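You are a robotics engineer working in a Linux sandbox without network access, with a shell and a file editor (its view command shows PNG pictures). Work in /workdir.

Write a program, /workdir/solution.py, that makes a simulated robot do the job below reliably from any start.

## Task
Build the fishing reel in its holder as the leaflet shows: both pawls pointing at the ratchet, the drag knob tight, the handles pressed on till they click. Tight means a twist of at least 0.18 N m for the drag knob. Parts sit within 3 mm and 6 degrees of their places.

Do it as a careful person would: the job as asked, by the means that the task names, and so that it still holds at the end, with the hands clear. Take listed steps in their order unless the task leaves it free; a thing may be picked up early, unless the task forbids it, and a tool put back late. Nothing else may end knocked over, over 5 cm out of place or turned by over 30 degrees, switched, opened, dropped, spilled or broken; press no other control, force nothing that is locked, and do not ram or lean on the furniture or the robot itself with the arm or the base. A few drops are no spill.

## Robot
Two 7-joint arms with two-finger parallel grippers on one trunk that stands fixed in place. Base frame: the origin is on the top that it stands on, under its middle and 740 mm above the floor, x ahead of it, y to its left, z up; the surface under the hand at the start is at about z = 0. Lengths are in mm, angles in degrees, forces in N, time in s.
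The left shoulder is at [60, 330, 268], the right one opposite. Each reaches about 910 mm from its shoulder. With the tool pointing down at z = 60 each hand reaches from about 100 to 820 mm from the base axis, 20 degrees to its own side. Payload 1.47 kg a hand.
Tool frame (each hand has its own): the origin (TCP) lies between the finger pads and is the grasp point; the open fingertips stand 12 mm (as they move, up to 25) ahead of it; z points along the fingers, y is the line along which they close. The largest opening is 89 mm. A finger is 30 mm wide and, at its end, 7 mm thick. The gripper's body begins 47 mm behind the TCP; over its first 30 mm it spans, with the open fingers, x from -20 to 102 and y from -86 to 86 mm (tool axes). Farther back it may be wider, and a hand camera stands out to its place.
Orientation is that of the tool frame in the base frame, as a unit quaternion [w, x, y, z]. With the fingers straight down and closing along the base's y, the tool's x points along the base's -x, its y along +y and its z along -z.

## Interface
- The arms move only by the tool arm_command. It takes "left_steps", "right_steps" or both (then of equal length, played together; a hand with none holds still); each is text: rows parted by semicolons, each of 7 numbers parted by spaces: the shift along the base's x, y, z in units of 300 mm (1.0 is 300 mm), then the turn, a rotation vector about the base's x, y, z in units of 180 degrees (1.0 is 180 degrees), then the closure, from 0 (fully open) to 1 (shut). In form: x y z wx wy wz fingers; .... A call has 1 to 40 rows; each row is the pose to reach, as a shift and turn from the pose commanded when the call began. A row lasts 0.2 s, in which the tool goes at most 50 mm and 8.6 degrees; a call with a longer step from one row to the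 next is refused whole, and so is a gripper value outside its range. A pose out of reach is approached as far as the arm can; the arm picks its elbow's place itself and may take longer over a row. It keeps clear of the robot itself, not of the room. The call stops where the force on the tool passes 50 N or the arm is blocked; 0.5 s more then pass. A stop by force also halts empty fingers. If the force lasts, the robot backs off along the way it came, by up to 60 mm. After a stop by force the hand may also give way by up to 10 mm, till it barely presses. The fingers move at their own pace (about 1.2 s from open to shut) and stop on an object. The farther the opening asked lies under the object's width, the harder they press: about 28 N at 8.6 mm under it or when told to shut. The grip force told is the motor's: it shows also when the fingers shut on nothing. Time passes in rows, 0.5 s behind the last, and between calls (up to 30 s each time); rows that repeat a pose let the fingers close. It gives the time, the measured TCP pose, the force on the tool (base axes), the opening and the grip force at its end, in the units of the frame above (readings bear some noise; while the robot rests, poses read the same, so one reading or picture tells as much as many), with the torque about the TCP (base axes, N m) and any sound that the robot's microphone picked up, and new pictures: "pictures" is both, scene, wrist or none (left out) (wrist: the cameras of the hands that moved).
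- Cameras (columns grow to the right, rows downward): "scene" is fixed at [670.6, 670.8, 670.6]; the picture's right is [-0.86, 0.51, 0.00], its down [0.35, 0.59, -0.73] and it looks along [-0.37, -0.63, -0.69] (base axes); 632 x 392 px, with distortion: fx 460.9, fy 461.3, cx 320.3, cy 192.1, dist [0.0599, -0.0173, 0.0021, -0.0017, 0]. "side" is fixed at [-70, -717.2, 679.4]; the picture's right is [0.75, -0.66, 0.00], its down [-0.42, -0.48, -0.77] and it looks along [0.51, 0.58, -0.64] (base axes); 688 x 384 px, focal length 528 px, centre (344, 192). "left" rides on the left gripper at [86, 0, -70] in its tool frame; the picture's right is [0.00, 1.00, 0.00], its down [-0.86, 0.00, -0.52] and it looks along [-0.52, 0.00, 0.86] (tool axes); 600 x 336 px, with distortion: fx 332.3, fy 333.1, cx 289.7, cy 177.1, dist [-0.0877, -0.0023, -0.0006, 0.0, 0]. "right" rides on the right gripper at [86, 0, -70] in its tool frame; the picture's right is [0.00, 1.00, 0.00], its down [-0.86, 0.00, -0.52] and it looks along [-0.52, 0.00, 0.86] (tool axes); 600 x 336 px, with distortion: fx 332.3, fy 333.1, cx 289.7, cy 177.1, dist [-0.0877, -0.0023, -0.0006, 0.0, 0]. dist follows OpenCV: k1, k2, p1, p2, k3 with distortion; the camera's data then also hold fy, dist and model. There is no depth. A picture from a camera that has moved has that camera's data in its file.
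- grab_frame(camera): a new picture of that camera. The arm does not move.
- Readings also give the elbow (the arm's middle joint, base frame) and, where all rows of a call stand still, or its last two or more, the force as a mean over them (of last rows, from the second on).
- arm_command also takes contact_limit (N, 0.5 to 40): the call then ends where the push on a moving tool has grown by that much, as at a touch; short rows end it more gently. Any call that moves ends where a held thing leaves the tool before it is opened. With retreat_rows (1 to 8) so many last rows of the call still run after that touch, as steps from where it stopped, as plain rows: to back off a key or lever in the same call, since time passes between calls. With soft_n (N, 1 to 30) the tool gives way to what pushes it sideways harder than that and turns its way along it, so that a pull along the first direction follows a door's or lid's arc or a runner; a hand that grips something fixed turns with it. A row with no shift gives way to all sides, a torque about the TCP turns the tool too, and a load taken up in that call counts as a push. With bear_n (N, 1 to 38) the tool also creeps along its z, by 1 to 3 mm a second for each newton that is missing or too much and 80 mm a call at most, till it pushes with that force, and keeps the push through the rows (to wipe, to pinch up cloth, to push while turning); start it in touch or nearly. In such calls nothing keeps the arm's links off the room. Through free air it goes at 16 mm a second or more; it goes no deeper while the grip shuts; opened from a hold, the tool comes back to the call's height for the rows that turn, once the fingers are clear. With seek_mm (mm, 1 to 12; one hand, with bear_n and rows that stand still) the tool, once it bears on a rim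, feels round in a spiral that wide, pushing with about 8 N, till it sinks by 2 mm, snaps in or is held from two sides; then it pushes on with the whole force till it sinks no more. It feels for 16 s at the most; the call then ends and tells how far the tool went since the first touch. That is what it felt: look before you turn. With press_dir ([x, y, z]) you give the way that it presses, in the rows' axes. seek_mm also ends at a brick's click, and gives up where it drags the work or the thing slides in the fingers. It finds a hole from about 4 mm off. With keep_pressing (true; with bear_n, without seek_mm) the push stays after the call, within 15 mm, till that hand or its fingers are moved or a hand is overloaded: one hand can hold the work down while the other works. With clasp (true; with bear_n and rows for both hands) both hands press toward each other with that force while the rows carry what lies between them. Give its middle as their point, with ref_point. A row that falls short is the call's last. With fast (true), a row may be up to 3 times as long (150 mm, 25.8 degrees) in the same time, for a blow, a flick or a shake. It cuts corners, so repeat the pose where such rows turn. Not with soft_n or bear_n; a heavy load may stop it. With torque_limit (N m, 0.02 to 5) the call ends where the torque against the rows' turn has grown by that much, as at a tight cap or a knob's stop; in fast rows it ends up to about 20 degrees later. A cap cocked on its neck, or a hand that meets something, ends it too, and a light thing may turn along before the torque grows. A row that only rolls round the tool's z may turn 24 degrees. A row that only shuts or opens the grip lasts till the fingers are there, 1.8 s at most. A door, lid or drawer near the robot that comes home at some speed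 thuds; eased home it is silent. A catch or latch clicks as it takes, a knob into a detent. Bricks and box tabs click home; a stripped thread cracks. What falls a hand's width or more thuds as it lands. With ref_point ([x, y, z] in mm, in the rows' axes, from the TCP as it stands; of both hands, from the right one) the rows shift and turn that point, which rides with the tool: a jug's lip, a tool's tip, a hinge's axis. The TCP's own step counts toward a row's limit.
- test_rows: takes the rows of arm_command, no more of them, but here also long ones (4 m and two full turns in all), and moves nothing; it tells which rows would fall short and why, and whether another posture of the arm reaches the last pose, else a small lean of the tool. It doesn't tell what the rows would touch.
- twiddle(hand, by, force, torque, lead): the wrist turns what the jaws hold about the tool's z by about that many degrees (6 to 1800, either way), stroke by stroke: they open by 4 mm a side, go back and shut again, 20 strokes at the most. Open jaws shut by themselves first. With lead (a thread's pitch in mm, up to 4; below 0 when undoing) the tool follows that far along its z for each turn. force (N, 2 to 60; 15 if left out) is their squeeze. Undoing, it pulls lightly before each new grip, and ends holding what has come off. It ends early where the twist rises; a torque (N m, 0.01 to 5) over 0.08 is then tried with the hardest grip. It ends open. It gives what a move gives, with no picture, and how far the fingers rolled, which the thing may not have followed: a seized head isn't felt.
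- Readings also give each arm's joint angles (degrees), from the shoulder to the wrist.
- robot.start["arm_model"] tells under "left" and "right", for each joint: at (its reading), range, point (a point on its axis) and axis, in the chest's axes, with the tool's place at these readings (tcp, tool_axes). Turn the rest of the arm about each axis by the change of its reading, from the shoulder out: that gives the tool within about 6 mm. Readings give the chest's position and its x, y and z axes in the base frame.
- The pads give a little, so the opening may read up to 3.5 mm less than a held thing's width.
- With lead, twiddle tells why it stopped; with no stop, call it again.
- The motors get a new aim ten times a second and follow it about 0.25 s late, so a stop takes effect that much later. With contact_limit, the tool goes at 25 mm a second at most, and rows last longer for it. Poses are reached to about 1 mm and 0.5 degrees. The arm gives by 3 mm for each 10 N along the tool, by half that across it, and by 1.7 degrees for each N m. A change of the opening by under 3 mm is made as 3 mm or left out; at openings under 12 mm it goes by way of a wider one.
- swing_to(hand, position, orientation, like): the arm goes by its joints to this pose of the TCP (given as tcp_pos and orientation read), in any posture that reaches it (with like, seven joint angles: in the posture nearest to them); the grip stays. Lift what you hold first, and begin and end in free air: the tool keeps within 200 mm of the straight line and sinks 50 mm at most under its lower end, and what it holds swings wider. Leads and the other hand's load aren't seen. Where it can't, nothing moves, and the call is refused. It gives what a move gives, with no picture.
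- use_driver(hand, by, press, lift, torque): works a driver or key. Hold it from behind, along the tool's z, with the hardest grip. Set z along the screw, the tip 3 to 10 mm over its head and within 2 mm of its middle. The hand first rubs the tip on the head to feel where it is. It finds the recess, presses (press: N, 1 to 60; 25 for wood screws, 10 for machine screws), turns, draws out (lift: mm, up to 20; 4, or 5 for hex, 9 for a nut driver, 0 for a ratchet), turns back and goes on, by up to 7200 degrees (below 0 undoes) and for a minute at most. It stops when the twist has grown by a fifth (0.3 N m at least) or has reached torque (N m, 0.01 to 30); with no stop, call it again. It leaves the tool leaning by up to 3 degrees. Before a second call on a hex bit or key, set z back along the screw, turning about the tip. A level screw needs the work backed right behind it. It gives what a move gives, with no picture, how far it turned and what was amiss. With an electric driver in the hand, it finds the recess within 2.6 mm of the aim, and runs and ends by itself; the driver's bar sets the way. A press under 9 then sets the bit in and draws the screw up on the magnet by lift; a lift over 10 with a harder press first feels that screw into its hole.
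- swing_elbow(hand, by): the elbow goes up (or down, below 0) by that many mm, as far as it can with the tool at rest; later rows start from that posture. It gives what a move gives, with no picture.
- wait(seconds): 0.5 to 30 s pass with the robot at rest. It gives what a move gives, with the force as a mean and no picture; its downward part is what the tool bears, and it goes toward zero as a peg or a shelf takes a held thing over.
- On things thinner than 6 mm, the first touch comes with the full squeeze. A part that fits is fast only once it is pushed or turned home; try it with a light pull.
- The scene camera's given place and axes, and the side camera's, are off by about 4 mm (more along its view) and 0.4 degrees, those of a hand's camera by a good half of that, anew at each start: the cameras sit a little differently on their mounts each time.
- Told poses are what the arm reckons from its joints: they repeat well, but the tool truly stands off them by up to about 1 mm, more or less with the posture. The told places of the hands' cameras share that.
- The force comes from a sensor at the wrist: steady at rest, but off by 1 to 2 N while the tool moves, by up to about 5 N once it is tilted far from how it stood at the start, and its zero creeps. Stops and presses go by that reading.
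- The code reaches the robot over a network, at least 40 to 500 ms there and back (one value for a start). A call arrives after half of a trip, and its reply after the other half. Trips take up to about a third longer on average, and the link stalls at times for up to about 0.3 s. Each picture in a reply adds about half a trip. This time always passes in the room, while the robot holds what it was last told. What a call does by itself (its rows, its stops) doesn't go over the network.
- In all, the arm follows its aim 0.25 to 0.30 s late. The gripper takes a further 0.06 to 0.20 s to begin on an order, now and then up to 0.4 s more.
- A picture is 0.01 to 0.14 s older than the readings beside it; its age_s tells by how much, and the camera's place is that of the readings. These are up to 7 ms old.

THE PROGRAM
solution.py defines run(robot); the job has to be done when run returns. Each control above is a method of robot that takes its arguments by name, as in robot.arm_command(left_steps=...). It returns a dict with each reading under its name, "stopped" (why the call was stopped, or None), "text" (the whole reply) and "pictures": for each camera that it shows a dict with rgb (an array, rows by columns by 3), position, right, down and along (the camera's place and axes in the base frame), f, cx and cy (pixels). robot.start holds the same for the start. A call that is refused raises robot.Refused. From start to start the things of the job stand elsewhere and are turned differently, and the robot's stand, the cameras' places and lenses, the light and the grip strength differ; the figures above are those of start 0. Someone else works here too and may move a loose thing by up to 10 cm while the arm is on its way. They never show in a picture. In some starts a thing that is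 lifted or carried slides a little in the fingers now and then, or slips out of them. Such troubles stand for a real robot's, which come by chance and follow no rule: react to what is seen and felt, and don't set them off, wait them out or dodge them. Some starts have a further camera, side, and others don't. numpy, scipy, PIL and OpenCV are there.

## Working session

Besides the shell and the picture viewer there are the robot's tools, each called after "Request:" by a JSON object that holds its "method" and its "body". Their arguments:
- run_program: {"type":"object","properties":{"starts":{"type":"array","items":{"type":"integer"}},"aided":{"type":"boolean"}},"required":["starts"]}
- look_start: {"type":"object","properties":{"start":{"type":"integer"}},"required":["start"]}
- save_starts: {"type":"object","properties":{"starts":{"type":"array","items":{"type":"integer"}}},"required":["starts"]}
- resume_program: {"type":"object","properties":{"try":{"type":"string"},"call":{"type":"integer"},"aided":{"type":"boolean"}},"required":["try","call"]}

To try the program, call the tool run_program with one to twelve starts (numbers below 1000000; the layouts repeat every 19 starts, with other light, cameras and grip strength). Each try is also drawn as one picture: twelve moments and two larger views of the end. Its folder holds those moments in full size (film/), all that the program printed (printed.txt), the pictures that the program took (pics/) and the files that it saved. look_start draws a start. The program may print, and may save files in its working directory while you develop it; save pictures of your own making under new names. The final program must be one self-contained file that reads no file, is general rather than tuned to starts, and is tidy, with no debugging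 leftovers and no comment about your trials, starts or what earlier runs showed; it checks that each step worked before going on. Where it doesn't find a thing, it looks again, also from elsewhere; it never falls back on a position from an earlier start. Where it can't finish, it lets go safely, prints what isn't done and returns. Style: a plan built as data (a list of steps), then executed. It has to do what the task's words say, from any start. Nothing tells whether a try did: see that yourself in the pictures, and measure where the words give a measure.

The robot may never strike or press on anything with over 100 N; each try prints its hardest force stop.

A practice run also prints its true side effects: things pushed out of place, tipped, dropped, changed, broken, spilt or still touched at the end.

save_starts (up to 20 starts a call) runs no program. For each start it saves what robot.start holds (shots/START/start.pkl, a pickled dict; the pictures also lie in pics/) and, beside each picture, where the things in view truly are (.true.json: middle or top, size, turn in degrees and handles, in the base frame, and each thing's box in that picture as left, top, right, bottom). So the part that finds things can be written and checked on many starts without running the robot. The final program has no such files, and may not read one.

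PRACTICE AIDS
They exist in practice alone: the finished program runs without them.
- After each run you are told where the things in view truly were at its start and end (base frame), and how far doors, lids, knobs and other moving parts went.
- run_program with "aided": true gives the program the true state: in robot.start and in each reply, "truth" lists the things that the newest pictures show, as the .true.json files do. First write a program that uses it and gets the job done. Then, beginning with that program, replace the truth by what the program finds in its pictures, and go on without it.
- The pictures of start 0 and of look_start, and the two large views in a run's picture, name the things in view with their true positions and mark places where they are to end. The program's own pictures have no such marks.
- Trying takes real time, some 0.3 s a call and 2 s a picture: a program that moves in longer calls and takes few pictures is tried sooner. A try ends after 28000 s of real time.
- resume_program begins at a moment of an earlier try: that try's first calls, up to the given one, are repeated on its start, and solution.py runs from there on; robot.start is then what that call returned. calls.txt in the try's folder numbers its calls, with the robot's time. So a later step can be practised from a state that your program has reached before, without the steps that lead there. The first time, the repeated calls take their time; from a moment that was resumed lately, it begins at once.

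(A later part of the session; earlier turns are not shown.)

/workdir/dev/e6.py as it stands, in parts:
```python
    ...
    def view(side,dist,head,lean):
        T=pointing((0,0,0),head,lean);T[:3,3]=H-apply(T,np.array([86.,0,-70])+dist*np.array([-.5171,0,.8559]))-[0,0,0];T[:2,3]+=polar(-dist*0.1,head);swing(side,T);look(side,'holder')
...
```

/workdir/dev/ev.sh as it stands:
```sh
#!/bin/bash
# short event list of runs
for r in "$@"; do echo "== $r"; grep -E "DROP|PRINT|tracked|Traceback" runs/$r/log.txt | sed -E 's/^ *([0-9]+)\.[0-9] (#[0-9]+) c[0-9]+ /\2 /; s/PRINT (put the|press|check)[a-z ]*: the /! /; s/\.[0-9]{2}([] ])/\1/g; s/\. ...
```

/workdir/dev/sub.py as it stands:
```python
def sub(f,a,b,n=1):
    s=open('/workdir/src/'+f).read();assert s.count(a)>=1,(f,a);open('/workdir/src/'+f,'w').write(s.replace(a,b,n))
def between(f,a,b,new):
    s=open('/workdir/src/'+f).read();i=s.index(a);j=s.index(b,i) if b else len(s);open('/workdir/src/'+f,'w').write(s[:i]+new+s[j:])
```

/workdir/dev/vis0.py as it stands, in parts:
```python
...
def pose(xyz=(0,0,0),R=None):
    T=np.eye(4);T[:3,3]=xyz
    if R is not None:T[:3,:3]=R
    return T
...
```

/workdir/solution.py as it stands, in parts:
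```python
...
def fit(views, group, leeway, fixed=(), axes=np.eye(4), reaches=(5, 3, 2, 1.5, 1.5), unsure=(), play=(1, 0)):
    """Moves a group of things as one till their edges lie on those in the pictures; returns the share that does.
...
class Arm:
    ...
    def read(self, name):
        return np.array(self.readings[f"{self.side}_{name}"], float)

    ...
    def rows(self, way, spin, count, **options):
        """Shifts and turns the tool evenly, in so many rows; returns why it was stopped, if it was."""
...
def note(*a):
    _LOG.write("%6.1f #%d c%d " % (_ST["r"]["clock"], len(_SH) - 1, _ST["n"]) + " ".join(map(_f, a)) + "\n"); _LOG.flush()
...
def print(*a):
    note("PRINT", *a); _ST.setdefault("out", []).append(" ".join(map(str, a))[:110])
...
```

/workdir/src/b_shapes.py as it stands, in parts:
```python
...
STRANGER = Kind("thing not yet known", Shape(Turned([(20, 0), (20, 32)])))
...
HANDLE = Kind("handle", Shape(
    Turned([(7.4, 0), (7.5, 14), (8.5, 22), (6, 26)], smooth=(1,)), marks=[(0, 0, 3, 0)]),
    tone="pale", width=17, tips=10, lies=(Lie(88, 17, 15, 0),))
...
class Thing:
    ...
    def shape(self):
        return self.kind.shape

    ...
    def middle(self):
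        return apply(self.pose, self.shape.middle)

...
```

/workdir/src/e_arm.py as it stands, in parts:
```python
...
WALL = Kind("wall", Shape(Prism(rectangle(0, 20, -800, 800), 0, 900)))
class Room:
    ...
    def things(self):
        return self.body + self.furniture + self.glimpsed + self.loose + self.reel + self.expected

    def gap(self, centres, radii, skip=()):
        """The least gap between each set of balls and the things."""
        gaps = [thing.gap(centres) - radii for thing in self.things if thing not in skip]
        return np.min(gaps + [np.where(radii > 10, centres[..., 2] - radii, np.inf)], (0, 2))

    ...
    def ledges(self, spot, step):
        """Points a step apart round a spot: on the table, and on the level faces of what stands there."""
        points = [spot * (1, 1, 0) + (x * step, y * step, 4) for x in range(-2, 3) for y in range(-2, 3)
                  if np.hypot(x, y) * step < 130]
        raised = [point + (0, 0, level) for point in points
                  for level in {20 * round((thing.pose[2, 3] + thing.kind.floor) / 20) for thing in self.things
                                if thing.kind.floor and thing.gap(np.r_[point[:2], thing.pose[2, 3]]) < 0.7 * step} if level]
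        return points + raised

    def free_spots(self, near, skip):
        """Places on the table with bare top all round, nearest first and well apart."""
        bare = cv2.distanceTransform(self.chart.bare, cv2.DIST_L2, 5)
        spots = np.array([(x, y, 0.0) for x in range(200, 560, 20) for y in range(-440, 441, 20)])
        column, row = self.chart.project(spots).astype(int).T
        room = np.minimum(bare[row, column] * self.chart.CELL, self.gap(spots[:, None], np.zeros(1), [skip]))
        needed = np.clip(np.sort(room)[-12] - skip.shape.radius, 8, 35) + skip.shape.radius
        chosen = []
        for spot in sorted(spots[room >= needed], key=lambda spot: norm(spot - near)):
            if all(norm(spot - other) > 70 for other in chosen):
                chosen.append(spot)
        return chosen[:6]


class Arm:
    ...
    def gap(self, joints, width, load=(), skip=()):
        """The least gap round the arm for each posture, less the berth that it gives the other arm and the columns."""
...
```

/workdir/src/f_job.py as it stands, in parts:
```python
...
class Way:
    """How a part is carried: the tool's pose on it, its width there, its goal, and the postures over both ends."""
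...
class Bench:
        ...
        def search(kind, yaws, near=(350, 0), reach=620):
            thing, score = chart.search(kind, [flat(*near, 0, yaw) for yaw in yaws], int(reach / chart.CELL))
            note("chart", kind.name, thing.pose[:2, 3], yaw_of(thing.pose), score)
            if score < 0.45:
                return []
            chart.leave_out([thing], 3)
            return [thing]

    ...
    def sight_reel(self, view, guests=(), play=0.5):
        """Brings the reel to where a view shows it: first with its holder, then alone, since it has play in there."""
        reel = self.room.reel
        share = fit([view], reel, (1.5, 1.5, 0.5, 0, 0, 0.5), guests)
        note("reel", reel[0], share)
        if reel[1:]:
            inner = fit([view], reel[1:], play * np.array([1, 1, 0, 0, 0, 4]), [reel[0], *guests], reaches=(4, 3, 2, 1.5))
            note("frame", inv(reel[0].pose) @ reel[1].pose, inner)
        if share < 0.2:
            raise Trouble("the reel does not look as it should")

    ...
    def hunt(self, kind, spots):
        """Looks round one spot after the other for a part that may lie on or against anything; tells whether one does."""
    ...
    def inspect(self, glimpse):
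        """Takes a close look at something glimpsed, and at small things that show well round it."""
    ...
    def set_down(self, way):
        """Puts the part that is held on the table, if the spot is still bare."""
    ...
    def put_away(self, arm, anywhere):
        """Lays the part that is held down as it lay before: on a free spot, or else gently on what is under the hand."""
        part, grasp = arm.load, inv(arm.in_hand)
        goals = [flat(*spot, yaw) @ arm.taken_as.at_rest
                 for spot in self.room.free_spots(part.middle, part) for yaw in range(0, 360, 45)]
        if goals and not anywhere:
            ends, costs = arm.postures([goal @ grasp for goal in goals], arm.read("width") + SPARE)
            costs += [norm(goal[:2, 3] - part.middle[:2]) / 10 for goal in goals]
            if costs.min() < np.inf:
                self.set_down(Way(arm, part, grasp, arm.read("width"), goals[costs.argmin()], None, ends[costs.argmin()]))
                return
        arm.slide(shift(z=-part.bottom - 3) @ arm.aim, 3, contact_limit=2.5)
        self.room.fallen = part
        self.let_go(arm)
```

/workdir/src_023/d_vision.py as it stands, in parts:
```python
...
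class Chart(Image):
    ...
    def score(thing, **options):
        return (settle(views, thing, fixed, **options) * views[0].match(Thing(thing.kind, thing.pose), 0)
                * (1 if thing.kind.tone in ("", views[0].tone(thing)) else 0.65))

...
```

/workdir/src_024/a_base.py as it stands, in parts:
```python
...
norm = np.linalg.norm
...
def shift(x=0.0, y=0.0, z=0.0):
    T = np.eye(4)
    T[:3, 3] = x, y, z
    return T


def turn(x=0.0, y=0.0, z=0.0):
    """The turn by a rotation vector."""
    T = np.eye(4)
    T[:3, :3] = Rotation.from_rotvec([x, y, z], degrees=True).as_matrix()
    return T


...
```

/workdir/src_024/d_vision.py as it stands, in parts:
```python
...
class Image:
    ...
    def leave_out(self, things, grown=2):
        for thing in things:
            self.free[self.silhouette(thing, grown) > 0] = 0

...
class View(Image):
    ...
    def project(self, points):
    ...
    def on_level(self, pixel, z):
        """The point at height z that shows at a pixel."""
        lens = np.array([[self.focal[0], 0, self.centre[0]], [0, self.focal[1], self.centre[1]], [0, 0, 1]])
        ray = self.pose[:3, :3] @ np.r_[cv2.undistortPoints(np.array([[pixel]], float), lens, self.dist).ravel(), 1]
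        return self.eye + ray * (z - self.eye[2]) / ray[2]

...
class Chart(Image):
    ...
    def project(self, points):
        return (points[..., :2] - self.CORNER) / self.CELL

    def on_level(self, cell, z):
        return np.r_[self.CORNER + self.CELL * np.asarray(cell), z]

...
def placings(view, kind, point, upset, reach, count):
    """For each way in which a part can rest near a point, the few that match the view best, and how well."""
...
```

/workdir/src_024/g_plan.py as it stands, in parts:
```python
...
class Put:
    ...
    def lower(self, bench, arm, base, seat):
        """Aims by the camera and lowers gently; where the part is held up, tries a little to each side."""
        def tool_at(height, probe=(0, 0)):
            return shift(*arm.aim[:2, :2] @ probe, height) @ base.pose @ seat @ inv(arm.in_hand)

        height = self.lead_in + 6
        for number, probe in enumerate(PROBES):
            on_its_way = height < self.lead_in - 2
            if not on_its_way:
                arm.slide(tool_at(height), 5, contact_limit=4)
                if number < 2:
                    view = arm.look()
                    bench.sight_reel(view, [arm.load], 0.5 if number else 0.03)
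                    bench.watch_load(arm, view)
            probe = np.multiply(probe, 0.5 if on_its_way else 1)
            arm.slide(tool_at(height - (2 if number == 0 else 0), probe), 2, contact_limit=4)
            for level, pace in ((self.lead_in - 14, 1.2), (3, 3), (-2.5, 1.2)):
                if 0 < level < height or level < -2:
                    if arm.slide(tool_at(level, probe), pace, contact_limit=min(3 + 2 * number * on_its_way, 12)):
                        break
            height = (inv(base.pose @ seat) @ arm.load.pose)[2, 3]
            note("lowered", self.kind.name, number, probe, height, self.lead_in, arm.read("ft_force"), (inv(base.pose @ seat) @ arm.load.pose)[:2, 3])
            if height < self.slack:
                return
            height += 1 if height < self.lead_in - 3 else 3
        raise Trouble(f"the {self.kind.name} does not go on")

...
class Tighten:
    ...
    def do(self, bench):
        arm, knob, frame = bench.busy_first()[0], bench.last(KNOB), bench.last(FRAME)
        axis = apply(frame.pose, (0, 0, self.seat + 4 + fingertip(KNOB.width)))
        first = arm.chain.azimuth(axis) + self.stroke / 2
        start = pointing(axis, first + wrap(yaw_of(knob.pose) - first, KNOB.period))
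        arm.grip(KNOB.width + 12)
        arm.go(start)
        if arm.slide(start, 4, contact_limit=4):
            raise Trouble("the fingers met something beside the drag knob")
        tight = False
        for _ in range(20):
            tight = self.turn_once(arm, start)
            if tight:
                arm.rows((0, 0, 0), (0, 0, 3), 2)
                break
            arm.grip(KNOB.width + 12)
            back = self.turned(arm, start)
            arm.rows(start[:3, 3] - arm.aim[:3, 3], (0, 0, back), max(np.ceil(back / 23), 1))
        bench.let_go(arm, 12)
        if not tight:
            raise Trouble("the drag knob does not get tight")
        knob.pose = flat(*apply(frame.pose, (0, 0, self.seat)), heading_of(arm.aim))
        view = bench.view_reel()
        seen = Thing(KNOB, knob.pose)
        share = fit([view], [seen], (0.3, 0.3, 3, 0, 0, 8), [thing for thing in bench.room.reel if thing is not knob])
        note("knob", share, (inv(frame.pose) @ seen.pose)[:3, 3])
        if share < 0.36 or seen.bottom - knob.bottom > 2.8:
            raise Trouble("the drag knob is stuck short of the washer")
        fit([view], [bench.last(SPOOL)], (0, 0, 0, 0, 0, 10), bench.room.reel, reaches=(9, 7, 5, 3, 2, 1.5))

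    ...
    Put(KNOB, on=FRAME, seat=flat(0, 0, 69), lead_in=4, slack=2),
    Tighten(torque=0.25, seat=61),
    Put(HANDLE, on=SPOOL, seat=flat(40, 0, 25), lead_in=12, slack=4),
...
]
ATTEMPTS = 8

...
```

```bash
cd /workdir && for r in 005 008 009; do echo == $r; grep -i -E "torque|twist|turn" runs/${r}_start0/printed.txt | tail -14 | cut -c1-170; done; grep -h " turn " runs/02*/log.txt | awk '$4=="turn"{print $6}' | sort -n | tail -4 | tr '\n' ' '; cat runs/025_start64/pics/$(ls runs/025_start64/pics | head -1) | head -c 300; grep -n -i -E "N m|Nm" -r dev/*.md notes* 2>/dev/null | head
```

```text
== 005
left_wrist_torque: [0.0, 0.0, 0.0]
right_wrist_torque: [-0.02, 0.0, 0.01]
dict_keys(['stopped', 'text', 'clock', 'left_tcp_pos', 'left_orientation', 'left_ft_force', 'left_wrist_torque', 'left_width', 'left_grip_force', 'left_joint angles', 'le
left_wrist_torque: [0.0, -0.03, 0.0]
right_wrist_torque: [-0.02, 0.04, -0.02]
right joints allow a turn about the tool's z of: [240.0, -170.0]
left_wrist_torque: [0.0, -0.03, 0.0]
right_wrist_torque: [-0.03, 0.1, -0.02]
right joints allow a turn about the tool's z of: [250.0, -170.0]
left_wrist_torque: [-0.01, -0.04, 0.0]
right_wrist_torque: [-0.01, 0.0, 0.01]
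right joints allow a turn about the tool's z of: [250.0, -170.0]
== 008
left joints allow a turn about the tool's z of: [160.0, -240.0]
rist_torque: [-0.03, 0.05, -0.01]
left joints allow a turn about the tool's z of: [170.0, -260.0]
left joints allow a turn about the tool's z of: [170.0, -250.0]
left joints allow a turn about the tool's z of: [170.0, -210.0]
== 009
turn t 241.7 right p [375.6 -50.6 119. ] q [0.0, 0.996, 0.089, 0.001] F [0.7, -0.1, 0.1] T [0.01, 0.09, 0.01] w 30.8 gf 28.2 J [134.4, -33.9, -88.8, 133.6, -42.6, 55.6, 6
turn t 243.4 right p [375.5 -50.4 118.6] q [0.002, 0.985, -0.173, 0.0] F [0.5, -0.1, 0.1] T [0.02, 0.07, 0.0] w 30.8 gf 27.4 J [134.2, -26.6, -90.0, 134.3, -35.0, 51.5, 8
turn t 245.1 right p [375.8 -50.  119.2] q [0.002, 0.907, -0.421, -0.001] F [0.6, -0.2, 0.1] T [0.01, 0.1, 0.0] w 30.8 gf 27.7 J [134.1, -19.1, -91.1, 134.9, -26.1, 48.0,
right_wrist_torque: [0.0, 0.06, -0.01]
right_wrist_torque: [0.02, 0.13, 0.0]
right_wrist_torque: [0.05, 0.13, 0.0]
right_wrist_torque: [0.05, 0.07, 0.0]
right_wrist_torque: [0.02, 0.15, -0.01]
right_wrist_torque: [0.02, 0.13, -0.01]
right_wrist_torque: [0.06, 0.12, -0.01]
right_wrist_torque: [0.05, 0.1, 0.0]
225.00 225.00 225.00 225.00 {"position": [264.8, 172.9, 402.9], "right": [0.001, 1.0, -0.001], "down": [0.8558, -0.0003, 0.5174], "along": [0.5174, -0.0014, -0.8558], "f": 332.3, "cx": 289.7, "cy": 177.1, "fy": 333.1, "dist": [-0.0877, -0.0023, -0.0006, 0.0, 0], "model": "radial", "age_s": 0.043}
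```

```bash
cd /workdir && cat > /tmp/e.py <<'E'
exec(open('/workdir/dev/sub.py').read())
sub('g_plan.py','contact_limit=min(3 + 2 * number * on_its_way, 12)','contact_limit=min(3 + 2 * number, 10)')
sub('g_plan.py','''"""Aims by the camera and lowers gently; where the part is held up, tries a little to each side."""''','''"""Aims by the camera and lowers gently; where the part is held up, tries a little to each side, more firmly."""''')
sub('g_plan.py','''                arm.rows((0, 0, 0), (0, 0, 3), 2)
''','')
sub('g_plan.py','torque=0.25','torque=0.27')
sub('g_plan.py','ATTEMPTS = 8','ATTEMPTS = 12')
sub('f_job.py','''            inner = fit([view], reel[1:]''','''            fit([view], reel[1:]''')
sub('f_job.py',', inner)',')')
E
python3 /tmp/e.py && dev/build.sh final && cat > dev/lint.py <<'E'
import ast,re,collections
s=open('/workdir/solution.py').read();t=ast.parse(s)
for f in ast.walk(t):
    if isinstance(f,ast.FunctionDef):
        st={n.id for n in ast.walk(f) if isinstance(n,ast.Name) and isinstance(n.ctx,ast.Store)}|{a.arg for a in f.args.args}
        ld={n.id for n in ast.walk(f) if isinstance(n,ast.Name) and isinstance(n.ctx,ast.Load)}
        u=st-ld-{'self','_'}
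        if u: print('unused in',f.name,u)
w=collections.Counter(re.findall(r'\w+',s))
names={n.name for n in ast.walk(t) if isinstance(n,(ast.FunctionDef,ast.ClassDef))}|{n.attr for n in ast.walk(t) if isinstance(n,ast.Attribute) and isinstance(n.ctx,ast.Store)}|{n.id for b in t.body if isinstance(b,ast.Assign) for n in ast.walk(b) if isinstance(n,ast.Name)}
print('once',[n for n in names if w[n]<2 and not n.startswith('__')])
print('long',[(i+1,len(l)) for i,l in enumerate(s.split('\n')) if len(l)>120])
print('debug',[k for k in('note(','traceback','ranking','pickle','open(') if re.search(r'\b'+re.escape(k),s)])
E
python3 dev/lint.py
```

```text
1841 solution.py
unused in edges {'eye'}
once []
long [(445, 124), (532, 121), (535, 123), (651, 121), (747, 122), (820, 122), (911, 125), (1075, 122), (1318, 121), (1340, 122), (1363, 123), (1383, 121), (1390, 128), (1398, 122), (1510, 122), (1540, 121), (1548, 122), (1654, 125), (1661, 123), (1686, 121)]
debug []
```

```bash
cd /workdir && awk 'length>120 && !/^ *note\(/ {print FILENAME":"FNR": "$0}' src/[a-y]_*.py
```

```text
src/c_kin.py:76:         """Postures to solve from: with the whole arm in one upright plane and, near the shoulder, the wrist turned over."""
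src/d_vision.py:40:         """Moves a thing on its level by as many pixels as the best score lies off the middle one; returns that score."""
src/d_vision.py:43:         thing.pose = shift(*self.on_level(self.project(middle) + best - len(scores) // 2, middle[2]) - middle) @ thing.pose
src/d_vision.py:159:         offset = steps[best] + 0.5 * np.clip(0.5 * (before - after) / np.minimum(before - 2 * top + after, -1e-6), -1, 1)
src/d_vision.py:255:     Fixed things only hide others. The cameras of unsure views are moved too, all alike, with that play in shift and turn.
src/d_vision.py:328:         covers.update(placings(view, kind, point, kind in dropped or kind is HANDLE, int(20 + kind.shape.radius / 2), 24))
src/e_arm.py:49:                                 if thing.kind.floor and thing.gap(np.r_[point[:2], thing.pose[2, 3]]) < 0.7 * step} if level]
src/e_arm.py:213:             stops += self.random.normal(size=stops.shape) * spread * (30, 20, 15, 15, 25, 20, 20) - (0, 15, 0, 8, 0, 0, 0)
src/f_job.py:180:         """A part that lies in any way near one of the points, by its edges in that view and in a second one; or None."""
src/f_job.py:203:         """Looks round one spot after the other for a part that may lie on or against anything; tells whether one does."""
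src/f_job.py:226:             view.leave_out([thing for thing in room.things if thing.kind not in (STRANGER, WALL) and thing is not glimpse])
src/f_job.py:247:         """A loose part of that kind: among those known or glimpsed, after a new survey, or hidden among other things."""
src/f_job.py:254:                 self.hunt(kind, room.dropped.get(kind, []) + [thing.middle for thing in room.reel + room.glimpsed + room.loose])
src/f_job.py:262:                 self.inspect(min(glimpses, key=lambda thing: (hints.index(thing.kind), norm(thing.middle - (300, 0, 0)))))
src/f_job.py:376:         better = fit([view], [slid], (1, 0.5, 2, 0.3, 3, 5 * turns), self.room.reel, view.tool, (9, 7, 5, 3, 2, 1.5, 1.5))
src/f_job.py:408:         """Lays the part that is held down as it lay before: on a free spot, or else gently on what is under the hand."""
src/f_job.py:416:                 self.set_down(Way(arm, part, grasp, arm.read("width"), goals[costs.argmin()], None, ends[costs.argmin()]))
src/g_plan.py:102:         """Looks whether a part sits there as it should. If it is askew it counts as loose, and if it is absent as fallen."""
src/g_plan.py:109:         shares = np.array([fit([view], [thing], (0.5, 0.5, 1, 0, 0, 8 * bool(kind.period)), room.reel) for thing in tries])
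src/g_plan.py:135:         for part in [thing for thing in room.reel if thing.kind is self.put.kind and norm(thing.pose[:3, 3] - seat) < 5]:
```

```bash
cd /workdir && cat > /tmp/e.py <<'E'
exec(open('/workdir/dev/sub.py').read())
sub('c_kin.py','Postures to solve from: with the whole arm in one upright plane and, near the shoulder, the wrist turned over.','Postures to solve from: the arm in one upright plane and, near the shoulder, the wrist turned over.')
sub('d_vision.py','Moves a thing on its level by as many pixels as the best score lies off the middle one; returns that score.','Moves a thing on its level as far as the best score lies off the middle one; returns that score.')
sub('d_vision.py','''        thing.pose = shift(*self.on_level(self.project(middle) + best - len(scores) // 2, middle[2]) - middle) @ thing.pose
''','''        pixel = self.project(middle) + best - len(scores) // 2
        thing.pose = shift(*self.on_level(pixel, middle[2]) - middle) @ thing.pose
''')
sub('d_vision.py','''        offset = steps[best] + 0.5 * np.clip(0.5 * (before - after) / np.minimum(before - 2 * top + after, -1e-6), -1, 1)
''','''        bend = np.minimum(before - 2 * top + after, -1e-6)
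        offset = steps[best] + 0.5 * np.clip(0.5 * (before - after) / bend, -1, 1)
''')
sub('d_vision.py','Fixed things only hide others. The cameras of unsure views are moved too, all alike, with that play in shift and turn.','Fixed things only hide others. The cameras of unsure views move too, all alike, with that play in shift and turn.')
sub('d_vision.py','''        covers.update(placings(view, kind, point, kind in dropped or kind is HANDLE, int(20 + kind.shape.radius / 2), 24))
''','''        upset = kind in dropped or kind is HANDLE
        covers.update(placings(view, kind, point, upset, int(20 + kind.shape.radius / 2), 24))
''')
between('e_arm.py','        raised = [point','    def free_spots','''        raised = []
        for point in points:
            under = [thing for thing in self.things
                     if thing.kind.floor and thing.gap(np.r_[point[:2], thing.pose[2, 3]]) < 0.7 * step]
            levels = {20 * round((thing.pose[2, 3] + thing.kind.floor) / 20) for thing in under}
            raised += [point + (0, 0, level) for level in levels if level]
        return points + raised

''')
sub('e_arm.py','''            stops += self.random.normal(size=stops.shape) * spread * (30, 20, 15, 15, 25, 20, 20) - (0, 15, 0, 8, 0, 0, 0)
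''','''            scatter = spread * np.array((30, 20, 15, 15, 25, 20, 20))
            stops += self.random.normal((0, -15, 0, -8, 0, 0, 0), scatter, stops.shape)
''')
sub('f_job.py','A part that lies in any way near one of the points, by its edges in that view and in a second one; or None.','A part that lies in any way near one of the points, by its edges in that view and a second; or None.')
sub('f_job.py','Looks round one spot after the other for a part that may lie on or against anything; tells whether one does.','Looks round each spot for a part that may lie on or against anything; tells whether one does.')
sub('f_job.py','''            view.leave_out([thing for thing in room.things if thing.kind not in (STRANGER, WALL) and thing is not glimpse])
''','''            view.leave_out([thing for thing in room.things
                            if thing.kind not in (STRANGER, WALL) and thing is not glimpse])
''')
sub('f_job.py','A loose part of that kind: among those known or glimpsed, after a new survey, or hidden among other things.','A loose part of that kind: one known or glimpsed, one from a new survey, or one among other things.')
sub('f_job.py','''                self.hunt(kind, room.dropped.get(kind, []) + [thing.middle for thing in room.reel + room.glimpsed + room.loose])
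''','''                others = [thing.middle for thing in room.reel + room.glimpsed + room.loose]
                self.hunt(kind, room.dropped.get(kind, []) + others)
''')
sub('f_job.py','''                self.inspect(min(glimpses, key=lambda thing: (hints.index(thing.kind), norm(thing.middle - (300, 0, 0)))))
''','''                glimpses.sort(key=lambda thing: (hints.index(thing.kind), norm(thing.middle - (300, 0, 0))))
                self.inspect(glimpses[0])
''')
sub('f_job.py','''self.room.reel, view.tool, (9, 7, 5, 3, 2, 1.5, 1.5))''','''self.room.reel, view.tool,
                     (9, 7, 5, 3, 2, 1.5, 1.5))''')
sub('f_job.py','Lays the part that is held down as it lay before: on a free spot, or else gently on what is under the hand.','Lays the part that is held down as it lay before: on a free spot, or else gently on what is under it.')
sub('f_job.py','''            if costs.min() < np.inf:
                self.set_down(Way(arm, part, grasp, arm.read("width"), goals[costs.argmin()], None, ends[costs.argmin()]))
''','''            best = costs.argmin()
            if costs[best] < np.inf:
                self.set_down(Way(arm, part, grasp, arm.read("width"), goals[best], None, ends[best]))
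''')
sub('g_plan.py','Looks whether a part sits there as it should. If it is askew it counts as loose, and if it is absent as fallen.','Looks whether a part sits there as it should. If askew it counts as loose, and if absent as fallen.')
sub('g_plan.py','''        shares = np.array([fit([view], [thing], (0.5, 0.5, 1, 0, 0, 8 * bool(kind.period)), room.reel) for thing in tries])
''','''        leeway = (0.5, 0.5, 1, 0, 0, 8 * bool(kind.period))
        shares = np.array([fit([view], [thing], leeway, room.reel) for thing in tries])
''')
sub('g_plan.py','''        for part in [thing for thing in room.reel if thing.kind is self.put.kind and norm(thing.pose[:3, 3] - seat) < 5]:
            room.reel.remove(part)
            room.fallen = part
''','''        for part in list(room.reel):
            if part.kind is self.put.kind and norm(part.pose[:3, 3] - seat) < 5:
                room.reel.remove(part)
                room.fallen = part
''')
E
python3 /tmp/e.py && dev/build.sh final && python3 dev/lint.py && dev/build.sh stress 'CHANCE=.5; QUOTA={"frame":0,"ratchet":1,"pawl":2,"cork washer":1,"spool":0,"brass washer":1,"drag knob":1,"handle":2}'
```

```text
1855 solution.py
unused in edges {'eye'}
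once []
long []
debug []
1948 solution.py
```

Request:
{"method": "run_program", "body": {"starts": [66,76,77,78,79,80,81,82]}}

```text
start 66: the program ran to its end; ended at 2060 s after 1104 calls; force stops 0; side effects: none; picture: runs/027_start66/film.png
truly, at the start (base frame, mm): reel frame middle [441.0, 348.0, 37.0], turned 144.0 degrees; brass ratchet middle [45.0, 229.0, 7.0], turned 145.0 degrees; steel pawl middle [151.0, 216.0, 6.0], turned -29.0 degrees; steel pawl middle [231.0, 219.0, 6.0], turned 111.0 degrees; cork washer middle [308.0, 183.0, 23.0], turned -58.0 degrees; reel spool middle [249.0, -280.0, 19.0], turned -100.0 degrees; brass washer middle [345.0, 124.0, 22.0], turned -58.0 degrees; drag knob middle [367.0, -251.0, 8.0], turned 36.0 degrees; reel handle middle [72.0, -214.0, 8.0], turned -27.0 degrees; reel handle middle [362.0, -341.0, 8.0], turned 74.0 degrees; fishing reel leaflet middle [541.0, -39.0, 133.0], turned -87.0 degrees; peg board middle [326.0, 154.0, 12.0], turned -58.0 degrees; fishing bobber middle [615.0, 450.0, 15.0], turned -90.0 degrees; fishing bobber middle [565.0, 510.0, 15.0], turned -90.0 degrees
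truly, at the end (base frame, mm): reel frame middle [260.0, -50.0, 53.0], turned -93.0 degrees; brass ratchet middle [274.0, -51.0, 26.0], turned -139.0 degrees; steel pawl middle [273.0, -80.0, 26.0], turned 88.0 degrees; steel pawl middle [276.0, -23.0, 26.0], turned -92.0 degrees; cork washer middle [274.0, -51.0, 35.0], turned 15.0 degrees; reel spool middle [274.0, -51.0, 56.0], turned 87.0 degrees; brass washer middle [275.0, -51.0, 75.0], turned 18.0 degrees; drag knob middle [274.0, -51.0, 85.0], turned 61.0 degrees; reel handle middle [272.0, -91.0, 76.0], turned 114.0 degrees; reel handle middle [276.0, -11.0, 76.0], turned 72.0 degrees
put the brass washer on the frame: the brass washer slipped out of the fingers
put the handle on the spool: the handle slipped out of the fingers
put the handle on the spool: the handle slipped out of the fingers
put the handle on the spool: the handle slipped out of the fingers
The reel is built.

start 76: the program ran to its end; ended at 2264 s after 1143 calls; force stops 0; side effects: none; picture: runs/027_start76/film.png
truly, at the start (base frame, mm): reel frame middle [275.0, 171.0, 37.0], turned 59.0 degrees; brass ratchet middle [462.0, 346.0, 7.0], turned -123.0 degrees; steel pawl middle [369.0, 306.0, 6.0], turned 28.0 degrees; steel pawl middle [421.0, 236.0, 6.0], turned -69.0 degrees; cork washer middle [497.0, 206.0, 23.0], turned -63.0 degrees; reel spool middle [216.0, -217.0, 19.0], turned -46.0 degrees; brass washer middle [528.0, 143.0, 22.0], turned -63.0 degrees; drag knob middle [420.0, -218.0, 8.0], turned -32.0 degrees; reel handle middle [271.0, -356.0, 8.0], turned -37.0 degrees; reel handle middle [519.0, -404.0, 8.0], turned -73.0 degrees; peg board middle [512.0, 174.0, 12.0], turned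 -63.0 degrees; fishing reel leaflet middle [667.0, -140.0, 133.0], turned -91.0 degrees; fishing bobber middle [665.0, 510.0, 15.0], turned -90.0 degrees; fishing bobber middle [715.0, 450.0, 15.0], turned -90.0 degrees
truly, at the end (base frame, mm): reel frame middle [361.0, -51.0, 53.0], turned -92.0 degrees; brass ratchet middle [376.0, -51.0, 26.0], turned 178.0 degrees; steel pawl middle [376.0, -22.0, 26.0], turned -92.0 degrees; steel pawl middle [374.0, -79.0, 26.0], turned 88.0 degrees; cork washer middle [376.0, -51.0, 35.0], turned -107.0 degrees; reel spool middle [375.0, -50.0, 56.0], turned 88.0 degrees; brass washer middle [376.0, -51.0, 75.0], turned -152.0 degrees; drag knob middle [375.0, -51.0, 85.0], turned -136.0 degrees; reel handle middle [374.0, -90.0, 76.0], turned 43.0 degrees; reel handle middle [377.0, -10.0, 76.0], turned -105.0 degrees
put the handle on the spool: the handle slipped out of the fingers
put the handle on the spool: the handle slipped out of the fingers
put the handle on the spool: the fingers met something beside the handle
put the handle on the spool: the handle is out of reach
The reel is built.

start 77: the program ran to its end; ended at 1824 s after 1015 calls; force stops 0; side effects: none; picture: runs/027_start77/film.png
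truly, at the start (base frame, mm): reel frame middle [200.0, 90.0, 37.0], turned -79.0 degrees; brass ratchet middle [286.0, 292.0, 7.0], turned 0.0 degrees; steel pawl middle [365.0, 216.0, 6.0], turned -147.0 degrees; steel pawl middle [307.0, 223.0, 6.0], turned -116.0 degrees; cork washer middle [424.0, 137.0, 23.0], turned -79.0 degrees; reel spool middle [329.0, -351.0, 19.0], turned 37.0 degrees; brass washer middle [438.0, 69.0, 22.0], turned -79.0 degrees; drag knob middle [246.0, -233.0, 8.0], turned 163.0 degrees; reel handle middle [212.0, -342.0, 8.0], turned 87.0 degrees; reel handle middle [458.0, -406.0, 8.0], turned -148.0 degrees; peg board middle [431.0, 103.0, 12.0], turned -79.0 degrees; fishing reel leaflet middle [615.0, -170.0, 133.0], turned -88.0 degrees
truly, at the end (base frame, mm): reel frame middle [311.0, -100.0, 53.0], turned -92.0 degrees; brass ratchet middle [326.0, -101.0, 27.0], turned -40.0 degrees; steel pawl middle [325.0, -129.0, 26.0], turned 88.0 degrees; steel pawl middle [326.0, -72.0, 26.0], turned -93.0 degrees; cork washer middle [326.0, -100.0, 36.0], turned -107.0 degrees; reel spool middle [326.0, -100.0, 57.0], turned 90.0 degrees; brass washer middle [416.0, 21.0, 2.0], turned 146.0 degrees; drag knob middle [325.0, -101.0, 85.0], turned 178.0 degrees; reel handle middle [326.0, -140.0, 76.0], turned -132.0 degrees; reel handle middle [325.0, -60.0, 76.0], turned -60.0 degrees
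put the brass washer on the frame: the brass washer slipped out of the fingers
put the drag knob on the frame: the drag knob slipped out of the fingers
put the handle on the spool: the handle slipped out of the fingers
put the handle on the spool: the handle slipped out of the fingers
The reel is built.

start 78: the program ran to its end; ended at 1655 s after 878 calls; force stops 0; side effects: none; picture: runs/027_start78/film.png
truly, at the start (base frame, mm): reel frame middle [287.0, 223.0, 37.0], turned 91.0 degrees; brass ratchet middle [326.0, 435.0, 7.0], turned 118.0 degrees; steel pawl middle [268.0, 353.0, 6.0], turned 47.0 degrees; steel pawl middle [403.0, 396.0, 6.0], turned 15.0 degrees; cork washer middle [435.0, 325.0, 23.0], turned -107.0 degrees; reel spool middle [285.0, -129.0, 19.0], turned -105.0 degrees; brass washer middle [415.0, 258.0, 22.0], turned -107.0 degrees; drag knob middle [433.0, -125.0, 8.0], turned 58.0 degrees; reel handle middle [336.0, -369.0, 8.0], turned -69.0 degrees; reel handle middle [544.0, -218.0, 8.0], turned -68.0 degrees; fishing reel leaflet middle [631.0, 56.0, 133.0], turned -91.0 degrees; peg board middle [425.0, 291.0, 12.0], turned -107.0 degrees; fishing bobber middle [665.0, 610.0, 15.0], turned -90.0 degrees; fishing bobber middle [715.0, 550.0, 15.0], turned -90.0 degrees
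truly, at the end (base frame, mm): reel frame middle [362.0, 50.0, 53.0], turned -92.0 degrees; brass ratchet middle [376.0, 49.0, 26.0], turned 49.0 degrees; steel pawl middle [377.0, 77.0, 26.0], turned -92.0 degrees; cork washer middle [376.0, 49.0, 35.0], turned -36.0 degrees; reel spool middle [376.0, 50.0, 56.0], turned -94.0 degrees; brass washer middle [376.0, 49.0, 75.0], turned -142.0 degrees; drag knob middle [376.0, 49.0, 85.0], turned 61.0 degrees; reel handle middle [373.0, 10.0, 76.0], turned 164.0 degrees; reel handle middle [378.0, 90.0, 76.0], turned -177.0 degrees
put the cork washer on the frame: the cork washer slipped out of the fingers
put the brass washer on the frame: the brass washer slipped out of the fingers
put the handle on the spool: the handle slipped out of the fingers
put the handle on the spool: the handle slipped out of the fingers
The reel is built.

start 79: the program ran to its end; ended at 1023 s after 447 calls; force stops 0; side effects: none; picture: runs/027_start79/film.png
truly, at the start (base frame, mm): reel frame middle [210.0, 96.0, 37.0], turned -30.0 degrees; brass ratchet middle [372.0, 184.0, 7.0], turned -113.0 degrees; steel pawl middle [365.0, 256.0, 6.0], turned -132.0 degrees; steel pawl middle [324.0, 266.0, 6.0], turned -167.0 degrees; cork washer middle [462.0, 220.0, 23.0], turned -53.0 degrees; reel spool middle [358.0, -285.0, 19.0], turned -112.0 degrees; brass washer middle [504.0, 164.0, 22.0], turned -53.0 degrees; drag knob middle [475.0, -219.0, 8.0], turned -41.0 degrees; reel handle middle [206.0, -269.0, 8.0], turned -162.0 degrees; reel handle middle [373.0, -391.0, 8.0], turned -112.0 degrees; fishing reel leaflet middle [667.0, -71.0, 133.0], turned -90.0 degrees; peg board middle [483.0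, 192.0, 12.0], turned -53.0 degrees
truly, at the end (base frame, mm): reel frame middle [299.0, -185.0, 45.0], turned -89.0 degrees; brass ratchet middle [313.0, -181.0, 19.0], turned -142.0 degrees; steel pawl middle [331.0, -220.0, 11.0], turned 35.0 degrees; steel pawl middle [324.0, 266.0, 6.0], turned -167.0 degrees; cork washer middle [462.0, 220.0, 23.0], turned -53.0 degrees; reel spool middle [358.0, -285.0, 19.0], turned -112.0 degrees; brass washer middle [504.0, 164.0, 22.0], turned -53.0 degrees; drag knob middle [475.0, -219.0, 8.0], turned -41.0 degrees; reel handle middle [206.0, -269.0, 8.0], turned -162.0 degrees; reel handle middle [373.0, -391.0, 8.0], turned -112.0 degrees
put the pawl on the frame: the fingers met something beside the pawl
put the pawl on the frame: the fingers met something over the pawl
put the pawl on the frame: the fingers met something over the pawl
put the pawl on the frame: the fingers met something beside the pawl
Not done: put the pawl on the frame; put the pawl on the frame; put the cork washer on the frame; check the pa

start 80: the program ran to its end; ended at 2529 s after 1052 calls; force stops 0; side effects: none; picture: runs/027_start80/film.png
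truly, at the start (base frame, mm): reel frame middle [252.0, 129.0, 37.0], turned -39.0 degrees; brass ratchet middle [277.0, 335.0, 7.0], turned -5.0 degrees; steel pawl middle [219.0, 280.0, 6.0], turned 65.0 degrees; steel pawl middle [389.0, 230.0, 6.0], turned 45.0 degrees; cork washer middle [489.0, 192.0, 23.0], turned -116.0 degrees; reel spool middle [221.0, -240.0, 19.0], turned 51.0 degrees; brass washer middle [459.0, 129.0, 22.0], turned -116.0 degrees; drag knob middle [470.0, -259.0, 8.0], turned 39.0 degrees; reel handle middle [460.0, -314.0, 8.0], turned 110.0 degrees; reel handle middle [462.0, -407.0, 8.0], turned 100.0 degrees; peg board middle [474.0, 161.0, 12.0], turned -116.0 degrees; fishing reel leaflet middle [656.0, -77.0, 133.0], turned -87.0 degrees
truly, at the end (base frame, mm): reel frame middle [362.0, -51.0, 53.0], turned -90.0 degrees; brass ratchet middle [376.0, -50.0, 27.0], turned -28.0 degrees; steel pawl middle [376.0, -79.0, 26.0], turned 90.0 degrees; steel pawl middle [414.0, -72.0, 26.0], turned 84.0 degrees; cork washer middle [489.0, 192.0, 23.0], turned -116.0 degrees; reel spool middle [221.0, -240.0, 19.0], turned 51.0 degrees; brass washer middle [459.0, 129.0, 22.0], turned -116.0 degrees; drag knob middle [470.0, -259.0, 8.0], turned 39.0 degrees; reel handle middle [460.0, -314.0, 8.0], turned 110.0 degrees; reel handle middle [462.0, -407.0, 8.0], turned 100.0 degrees
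put the pawl on the frame: the pawl is out of reach
put the pawl on the frame: the pawl is out of reach
put the pawl on the frame: the pawl is out of reach
put the pawl on the frame: the pawl is out of reach
Not done: put the pawl on the frame; put the cork washer on the frame; check the pawl once more; check the paw

start 81: the program ran to its end; ended at 1622 s after 877 calls; force stops 0; side effects: none; picture: runs/027_start81/film.png
truly, at the start (base frame, mm): reel frame middle [234.0, 188.0, 37.0], turned -38.0 degrees; brass ratchet middle [317.0, 355.0, 7.0], turned 88.0 degrees; steel pawl middle [359.0, 249.0, 6.0], turned 0.0 degrees; steel pawl middle [376.0, 360.0, 6.0], turned 21.0 degrees; cork washer middle [448.0, 254.0, 23.0], turned -91.0 degrees; reel spool middle [395.0, -116.0, 19.0], turned -60.0 degrees; brass washer middle [447.0, 184.0, 22.0], turned -91.0 degrees; drag knob middle [452.0, -246.0, 8.0], turned -15.0 degrees; reel handle middle [340.0, -219.0, 8.0], turned -35.0 degrees; reel handle middle [359.0, -332.0, 8.0], turned 16.0 degrees; peg board middle [447.0, 219.0, 12.0], turned -91.0 degrees; fishing reel leaflet middle [641.0, 128.0, 133.0], turned -98.0 degrees; fishing bobber middle [715.0, 550.0, 15.0], turned -90.0 degrees; fishing bobber middle [665.0, 610.0, 15.0], turned -90.0 degrees
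truly, at the end (base frame, mm): reel frame middle [361.0, 50.0, 53.0], turned -92.0 degrees; brass ratchet middle [374.0, 49.0, 26.0], turned 91.0 degrees; steel pawl middle [376.0, 77.0, 26.0], turned -92.0 degrees; steel pawl middle [374.0, 20.0, 26.0], turned 88.0 degrees; cork washer middle [375.0, 49.0, 35.0], turned -122.0 degrees; reel spool middle [375.0, 49.0, 56.0], turned -92.0 degrees; brass washer middle [375.0, 49.0, 75.0], turned 123.0 degrees; drag knob middle [375.0, 49.0, 85.0], turned -1.0 degrees; reel handle middle [373.0, 9.0, 76.0], turned -99.0 degrees; reel handle middle [377.0, 89.0, 76.0], turned -72.0 degrees
put the pawl on the frame: the pawl slipped out of the fingers
put the brass washer on the frame: the brass washer slipped out of the fingers
put the handle on the spool: the handle slipped out of the fingers
put the handle on the spool: the handle slipped out of the fingers
The reel is built.

start 82: the program ran to its end; ended at 1914 s after 1001 calls; force stops 0; side effects: none; picture: runs/027_start82/film.png
truly, at the start (base frame, mm): reel frame middle [246.0, 444.0, 37.0], turned -106.0 degrees; brass ratchet middle [186.0, 185.0, 7.0], turned 25.0 degrees; steel pawl middle [276.0, 247.0, 6.0], turned 174.0 degrees; steel pawl middle [376.0, 218.0, 6.0], turned 75.0 degrees; cork washer middle [444.0, 278.0, 23.0], turned -73.0 degrees; reel spool middle [164.0, -141.0, 19.0], turned -139.0 degrees; brass washer middle [464.0, 211.0, 22.0], turned -73.0 degrees; drag knob middle [486.0, -124.0, 8.0], turned -50.0 degrees; reel handle middle [373.0, -236.0, 8.0], turned 155.0 degrees; reel handle middle [409.0, -310.0, 8.0], turned 107.0 degrees; fishing reel leaflet middle [640.0, 91.0, 133.0], turned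 -88.0 degrees; peg board middle [454.0, 245.0, 12.0], turned -73.0 degrees; fishing bobber middle [665.0, 610.0, 15.0], turned -90.0 degrees
truly, at the end (base frame, mm): reel frame middle [361.0, 49.0, 53.0], turned -92.0 degrees; brass ratchet middle [375.0, 49.0, 26.0], turned -128.0 degrees; steel pawl middle [376.0, 77.0, 26.0], turned -92.0 degrees; steel pawl middle [374.0, 20.0, 26.0], turned 88.0 degrees; cork washer middle [375.0, 48.0, 35.0], turned -108.0 degrees; reel spool middle [376.0, 49.0, 56.0], turned 87.0 degrees; brass washer middle [375.0, 48.0, 75.0], turned 58.0 degrees; drag knob middle [375.0, 49.0, 85.0], turned -25.0 degrees; reel handle middle [374.0, 9.0, 76.0], turned -162.0 degrees; reel handle middle [377.0, 89.0, 76.0], turned 58.0 degrees
put the pawl on the frame: the fingers met something beside the pawl
put the brass washer on the frame: the brass washer slipped out of the fingers
put the handle on the spool: the handle slipped out of the fingers
put the handle on the spool: the handle slipped out of the fingers
The reel is built.
```

```bash
cd /workdir && dev/ev.sh 027_start79 027_start80 027_start76; grep -A6 "DROP brass" runs/027_start77/log.txt | grep -v -E "went|reply" | sed -E 's/ +/ /g' | cut -c1-150; echo; grep -h "check brass" runs/02[4-7]_*/log.txt | sed -E 's/.*\] ([0-9.]+) \[.*\] .* \[.*/\1/' | sort -n | tr '\n' ' '; echo; grep -h "check cork" runs/02[4-7]_*/log.txt | sed -E 's/.*\] ([0-9.]+) \[.*\] .* \[.*/\1/' | sort -n | tr '\n' ' '; echo;  grep -E "gripped|load|set down|PRINT" runs/027_start79/log.txt | sed -n '/PRINT/,$p' | sed -E 's/ +/ /g' | cut -c1-150 | head -14
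```

```text
== 027_start79
#32 DROP ratchet [383 140 120]; #35 tracked ratchet[381 129 0 y8 t0] 0.32; #44 DROP pawl [400 -21 121 ]; #47 tracked pawl[385 -77 28 y-38 t90] 0.42; #49 ! pawl is not in the fingers as it should be; #52 tracked pawl[380 -84 29 y-37 t97] 0.52; #54 ! fingers met something beside the pawl; #57 tracked pawl[380 -82 27 y-40 t90] 0.68; #60 DROP pawl [ 319 -180 120]; #63 tracked pawl[324 -218 14 y-115 t85] 0.44; #65 ! fingers met something over the pawl; #68 tracked pawl[331 -227 12 y36 t84] 0.71; #69 ! fingers met something over the pawl; #72 tracked pawl[331 -228 13 y35 t83] 0.61; #74 ! fingers met something over the pawl; #77 tracked pawl[331 -228 12 y36 t84] 0.68; #79 ! fingers met something over the pawl; #82 tracked pawl[330 -228 12 y35 t84] 0.68; #84 ! fingers met something beside the pawl; #87 tracked pawl[331 -228 12 y35 t84] 0.67; #89 ! fingers met something over the pawl; #92 tracked pawl[331 -226 12 y35 t84] 0.63; #94 ! fingers met something over the pawl; #97 tracked pawl[331 -226 13 y36 t84] 0.63; #99 ! fingers met something beside the pawl; #99 PRINT Not done: put the pawl on the frame; put the pawl on the fra; 
== 027_start80
#36 DROP pawl [382 -73 129]; #39 tracked pawl[413 -75 31 y84 t180] 0.44; #39 ! pawl is out of reach; #42 DROP pawl [294 278 121. ]; #45 tracked pawl[256 194 6 y-46 t90] 0.53; #51 tracked pawl[322 239 0 y-128 t0] 0.68; #78 tracked pawl[413 -75 31 y84 t180] 0.42; #78 ! pawl is out of reach; #96 tracked pawl[413 -75 31 y83 t180] 0.45; #96 ! pawl is out of reach; #113 tracked pawl[413 -76 31 y84 t180] 0.53; #113 ! pawl is out of reach; #130 tracked pawl[413 -75 31 y83 t180] 0.44; #130 ! pawl is out of reach; #148 tracked pawl[413 -75 31 y84 t180] 0.41; #148 ! pawl is out of reach; #167 tracked pawl[413 -75 31 y83 t180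] 0.43; #167 ! pawl is out of reach; #184 tracked pawl[413 -76 31 y84 t180] 0.53; #184 ! pawl is out of reach; #201 tracked pawl[413 -75 31 y83 t180] 0.42; #201 ! pawl is out of reach; #217 tracked pawl[413 -75 31 y84 t180] 0.41; #217 ! pawl is out of reach; #235 tracked pawl[413 -75 31 y84 t180] 0.44; #235 ! pawl is out of reach; #252 tracked pawl[413 -76 31 y84 t180] 0.56; #252 ! pawl is out of reach; #270 tracked pawl[413 -75 31 y84 t180] 0.43; #270 ! pawl is out of reach; #270 PRINT Not done: put the pawl on the frame; put the cork on the fr; 
== 027_start76
#22 ! frame is no longer where it was; #46 DROP ratchet [463 346 116]; #49 tracked ratchet[463 338 0 y-5 t0] 0.32; #64 DROP pawl [402 65 122]; #79 tracked pawl[381 119 6 y24 t90] 0.50; #82 DROP pawl [285 131 107]; #85 tracked pawl[326 186 0 y78 t0] 0.70; #110 DROP brass [428 -5 112]; #113 tracked brass[492 -7 0 y-15 t0] 0.72; #123 DROP knob [386 -71 113 ]; #126 tracked knob[394 -61 78 y-157 t90] 0.30; #132 tracked knob[384 -208 15 y-134 t83] 0.30; #138 tracked knob[385 -319 0 y13 t0] 0.63; #159 DROP handle [ 357 -142 127]; #162 tracked handle[296 -204 7 y89 t88] 0.41; #187 DROP handle [445 -56 153]; #202 ! fingers met something beside the handle; #205 tracked handle[566 -64 7 y-165 t88] 0.47; #205 ! handle is out of reach; #235 PRINT The reel is built.; 

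0.26 0.30 0.31 0.31 0.31 0.34 0.35 0.36 0.37 0.41 0.43 0.66 0.73 0.73 0.73 0.73 0.73 0.74 0.76 0.77 0.77 0.77 0.77 0.78 0.78 0.79 0.79 0.80 0.81 0.81 0.84 
0.21 0.22 0.26 0.27 0.28 0.29 0.34 0.86 0.87 0.87 0.88 0.88 0.88 0.88 0.88 0.89 0.89 0.89 0.89 0.89 0.90 0.90 0.90 0.90 0.91 0.91 0.91 0.92 0.92 0.92 
 211.6 #32 c143 PRINT put the ratchet on the frame: the ratchet slipped out of the fingers
 269.3 #37 c165 gripped 20.8 22 0.20 [0.5 0.1 0.2] [381.28 129.00 32.69 y83.4 t179.9]
 272.6 #38 c168 load ratchet[380.49 129.09 109.46 y8.6 t0.2] 0.61 0.62 [ 0.6 0. 0. -0. -0.6] [ 0.3 0. 0.3 -0.3 -1. ]
 276.2 #39 c171 load ratchet[377.70 -47.81 109.63 y-14.5 t0.1] 0.60 0.63 [-0. -0. -0. -0. 0.] [-0.5 -0. 0.2 -1.1 0. ]
 279.5 #40 c174 load ratchet[376.72 -49.28 96.11 y-14.0 t0.1] 0.62 0.62 [ 0.1 0. -0. 0. -0.6] [-0. 0. -0.1 -0.5 -1. ]
 314.0 #43 c194 gripped 13.9 14 0.72 [-0.1 0.1 0.1] [367.87 259.03 28.75 y49.0 t179.8]
 317.4 #44 c197 load pawl[368.11 259.98 110.28 y-131.1 t0.2] 0.82 0.84 [ 0.1 -0. 0. 0. -0.3] [-0.3 -0. 0.5 -0.5 -0.6]
 322.6 #44 c201 PRINT put the pawl on the frame: the pawl slipped out of the fingers
 392.9 #49 c225 gripped 0.0 14.76 0.93 [0.9 0.3 2.7] [402.33 -80.10 54.27 y-25.0 t140.0]
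 394.1 #49 c226 PRINT put the pawl on the frame: the pawl is not in the fingers as it should be
 458.1 #54 c248 PRINT put the pawl on the frame: the fingers met something beside the pawl
 528.6 #59 c271 gripped 17.2 17.69 0.44 [-3.9 0.5 0.3] [382.96 -78.00 47.74 y106.4 t179.7]
 531.6 #60 c274 load pawl[381.94 -82.95 117.40 y-38.7 t89.7] 0.18 0.16 [ 0. 0.3 0. -0. -0.4] [-0.3 -0.3 -0.9 0.3 -0.3]
 536.1 #60 c278 PRINT put the pawl on the frame: the pawl slipped out of the fingers
```

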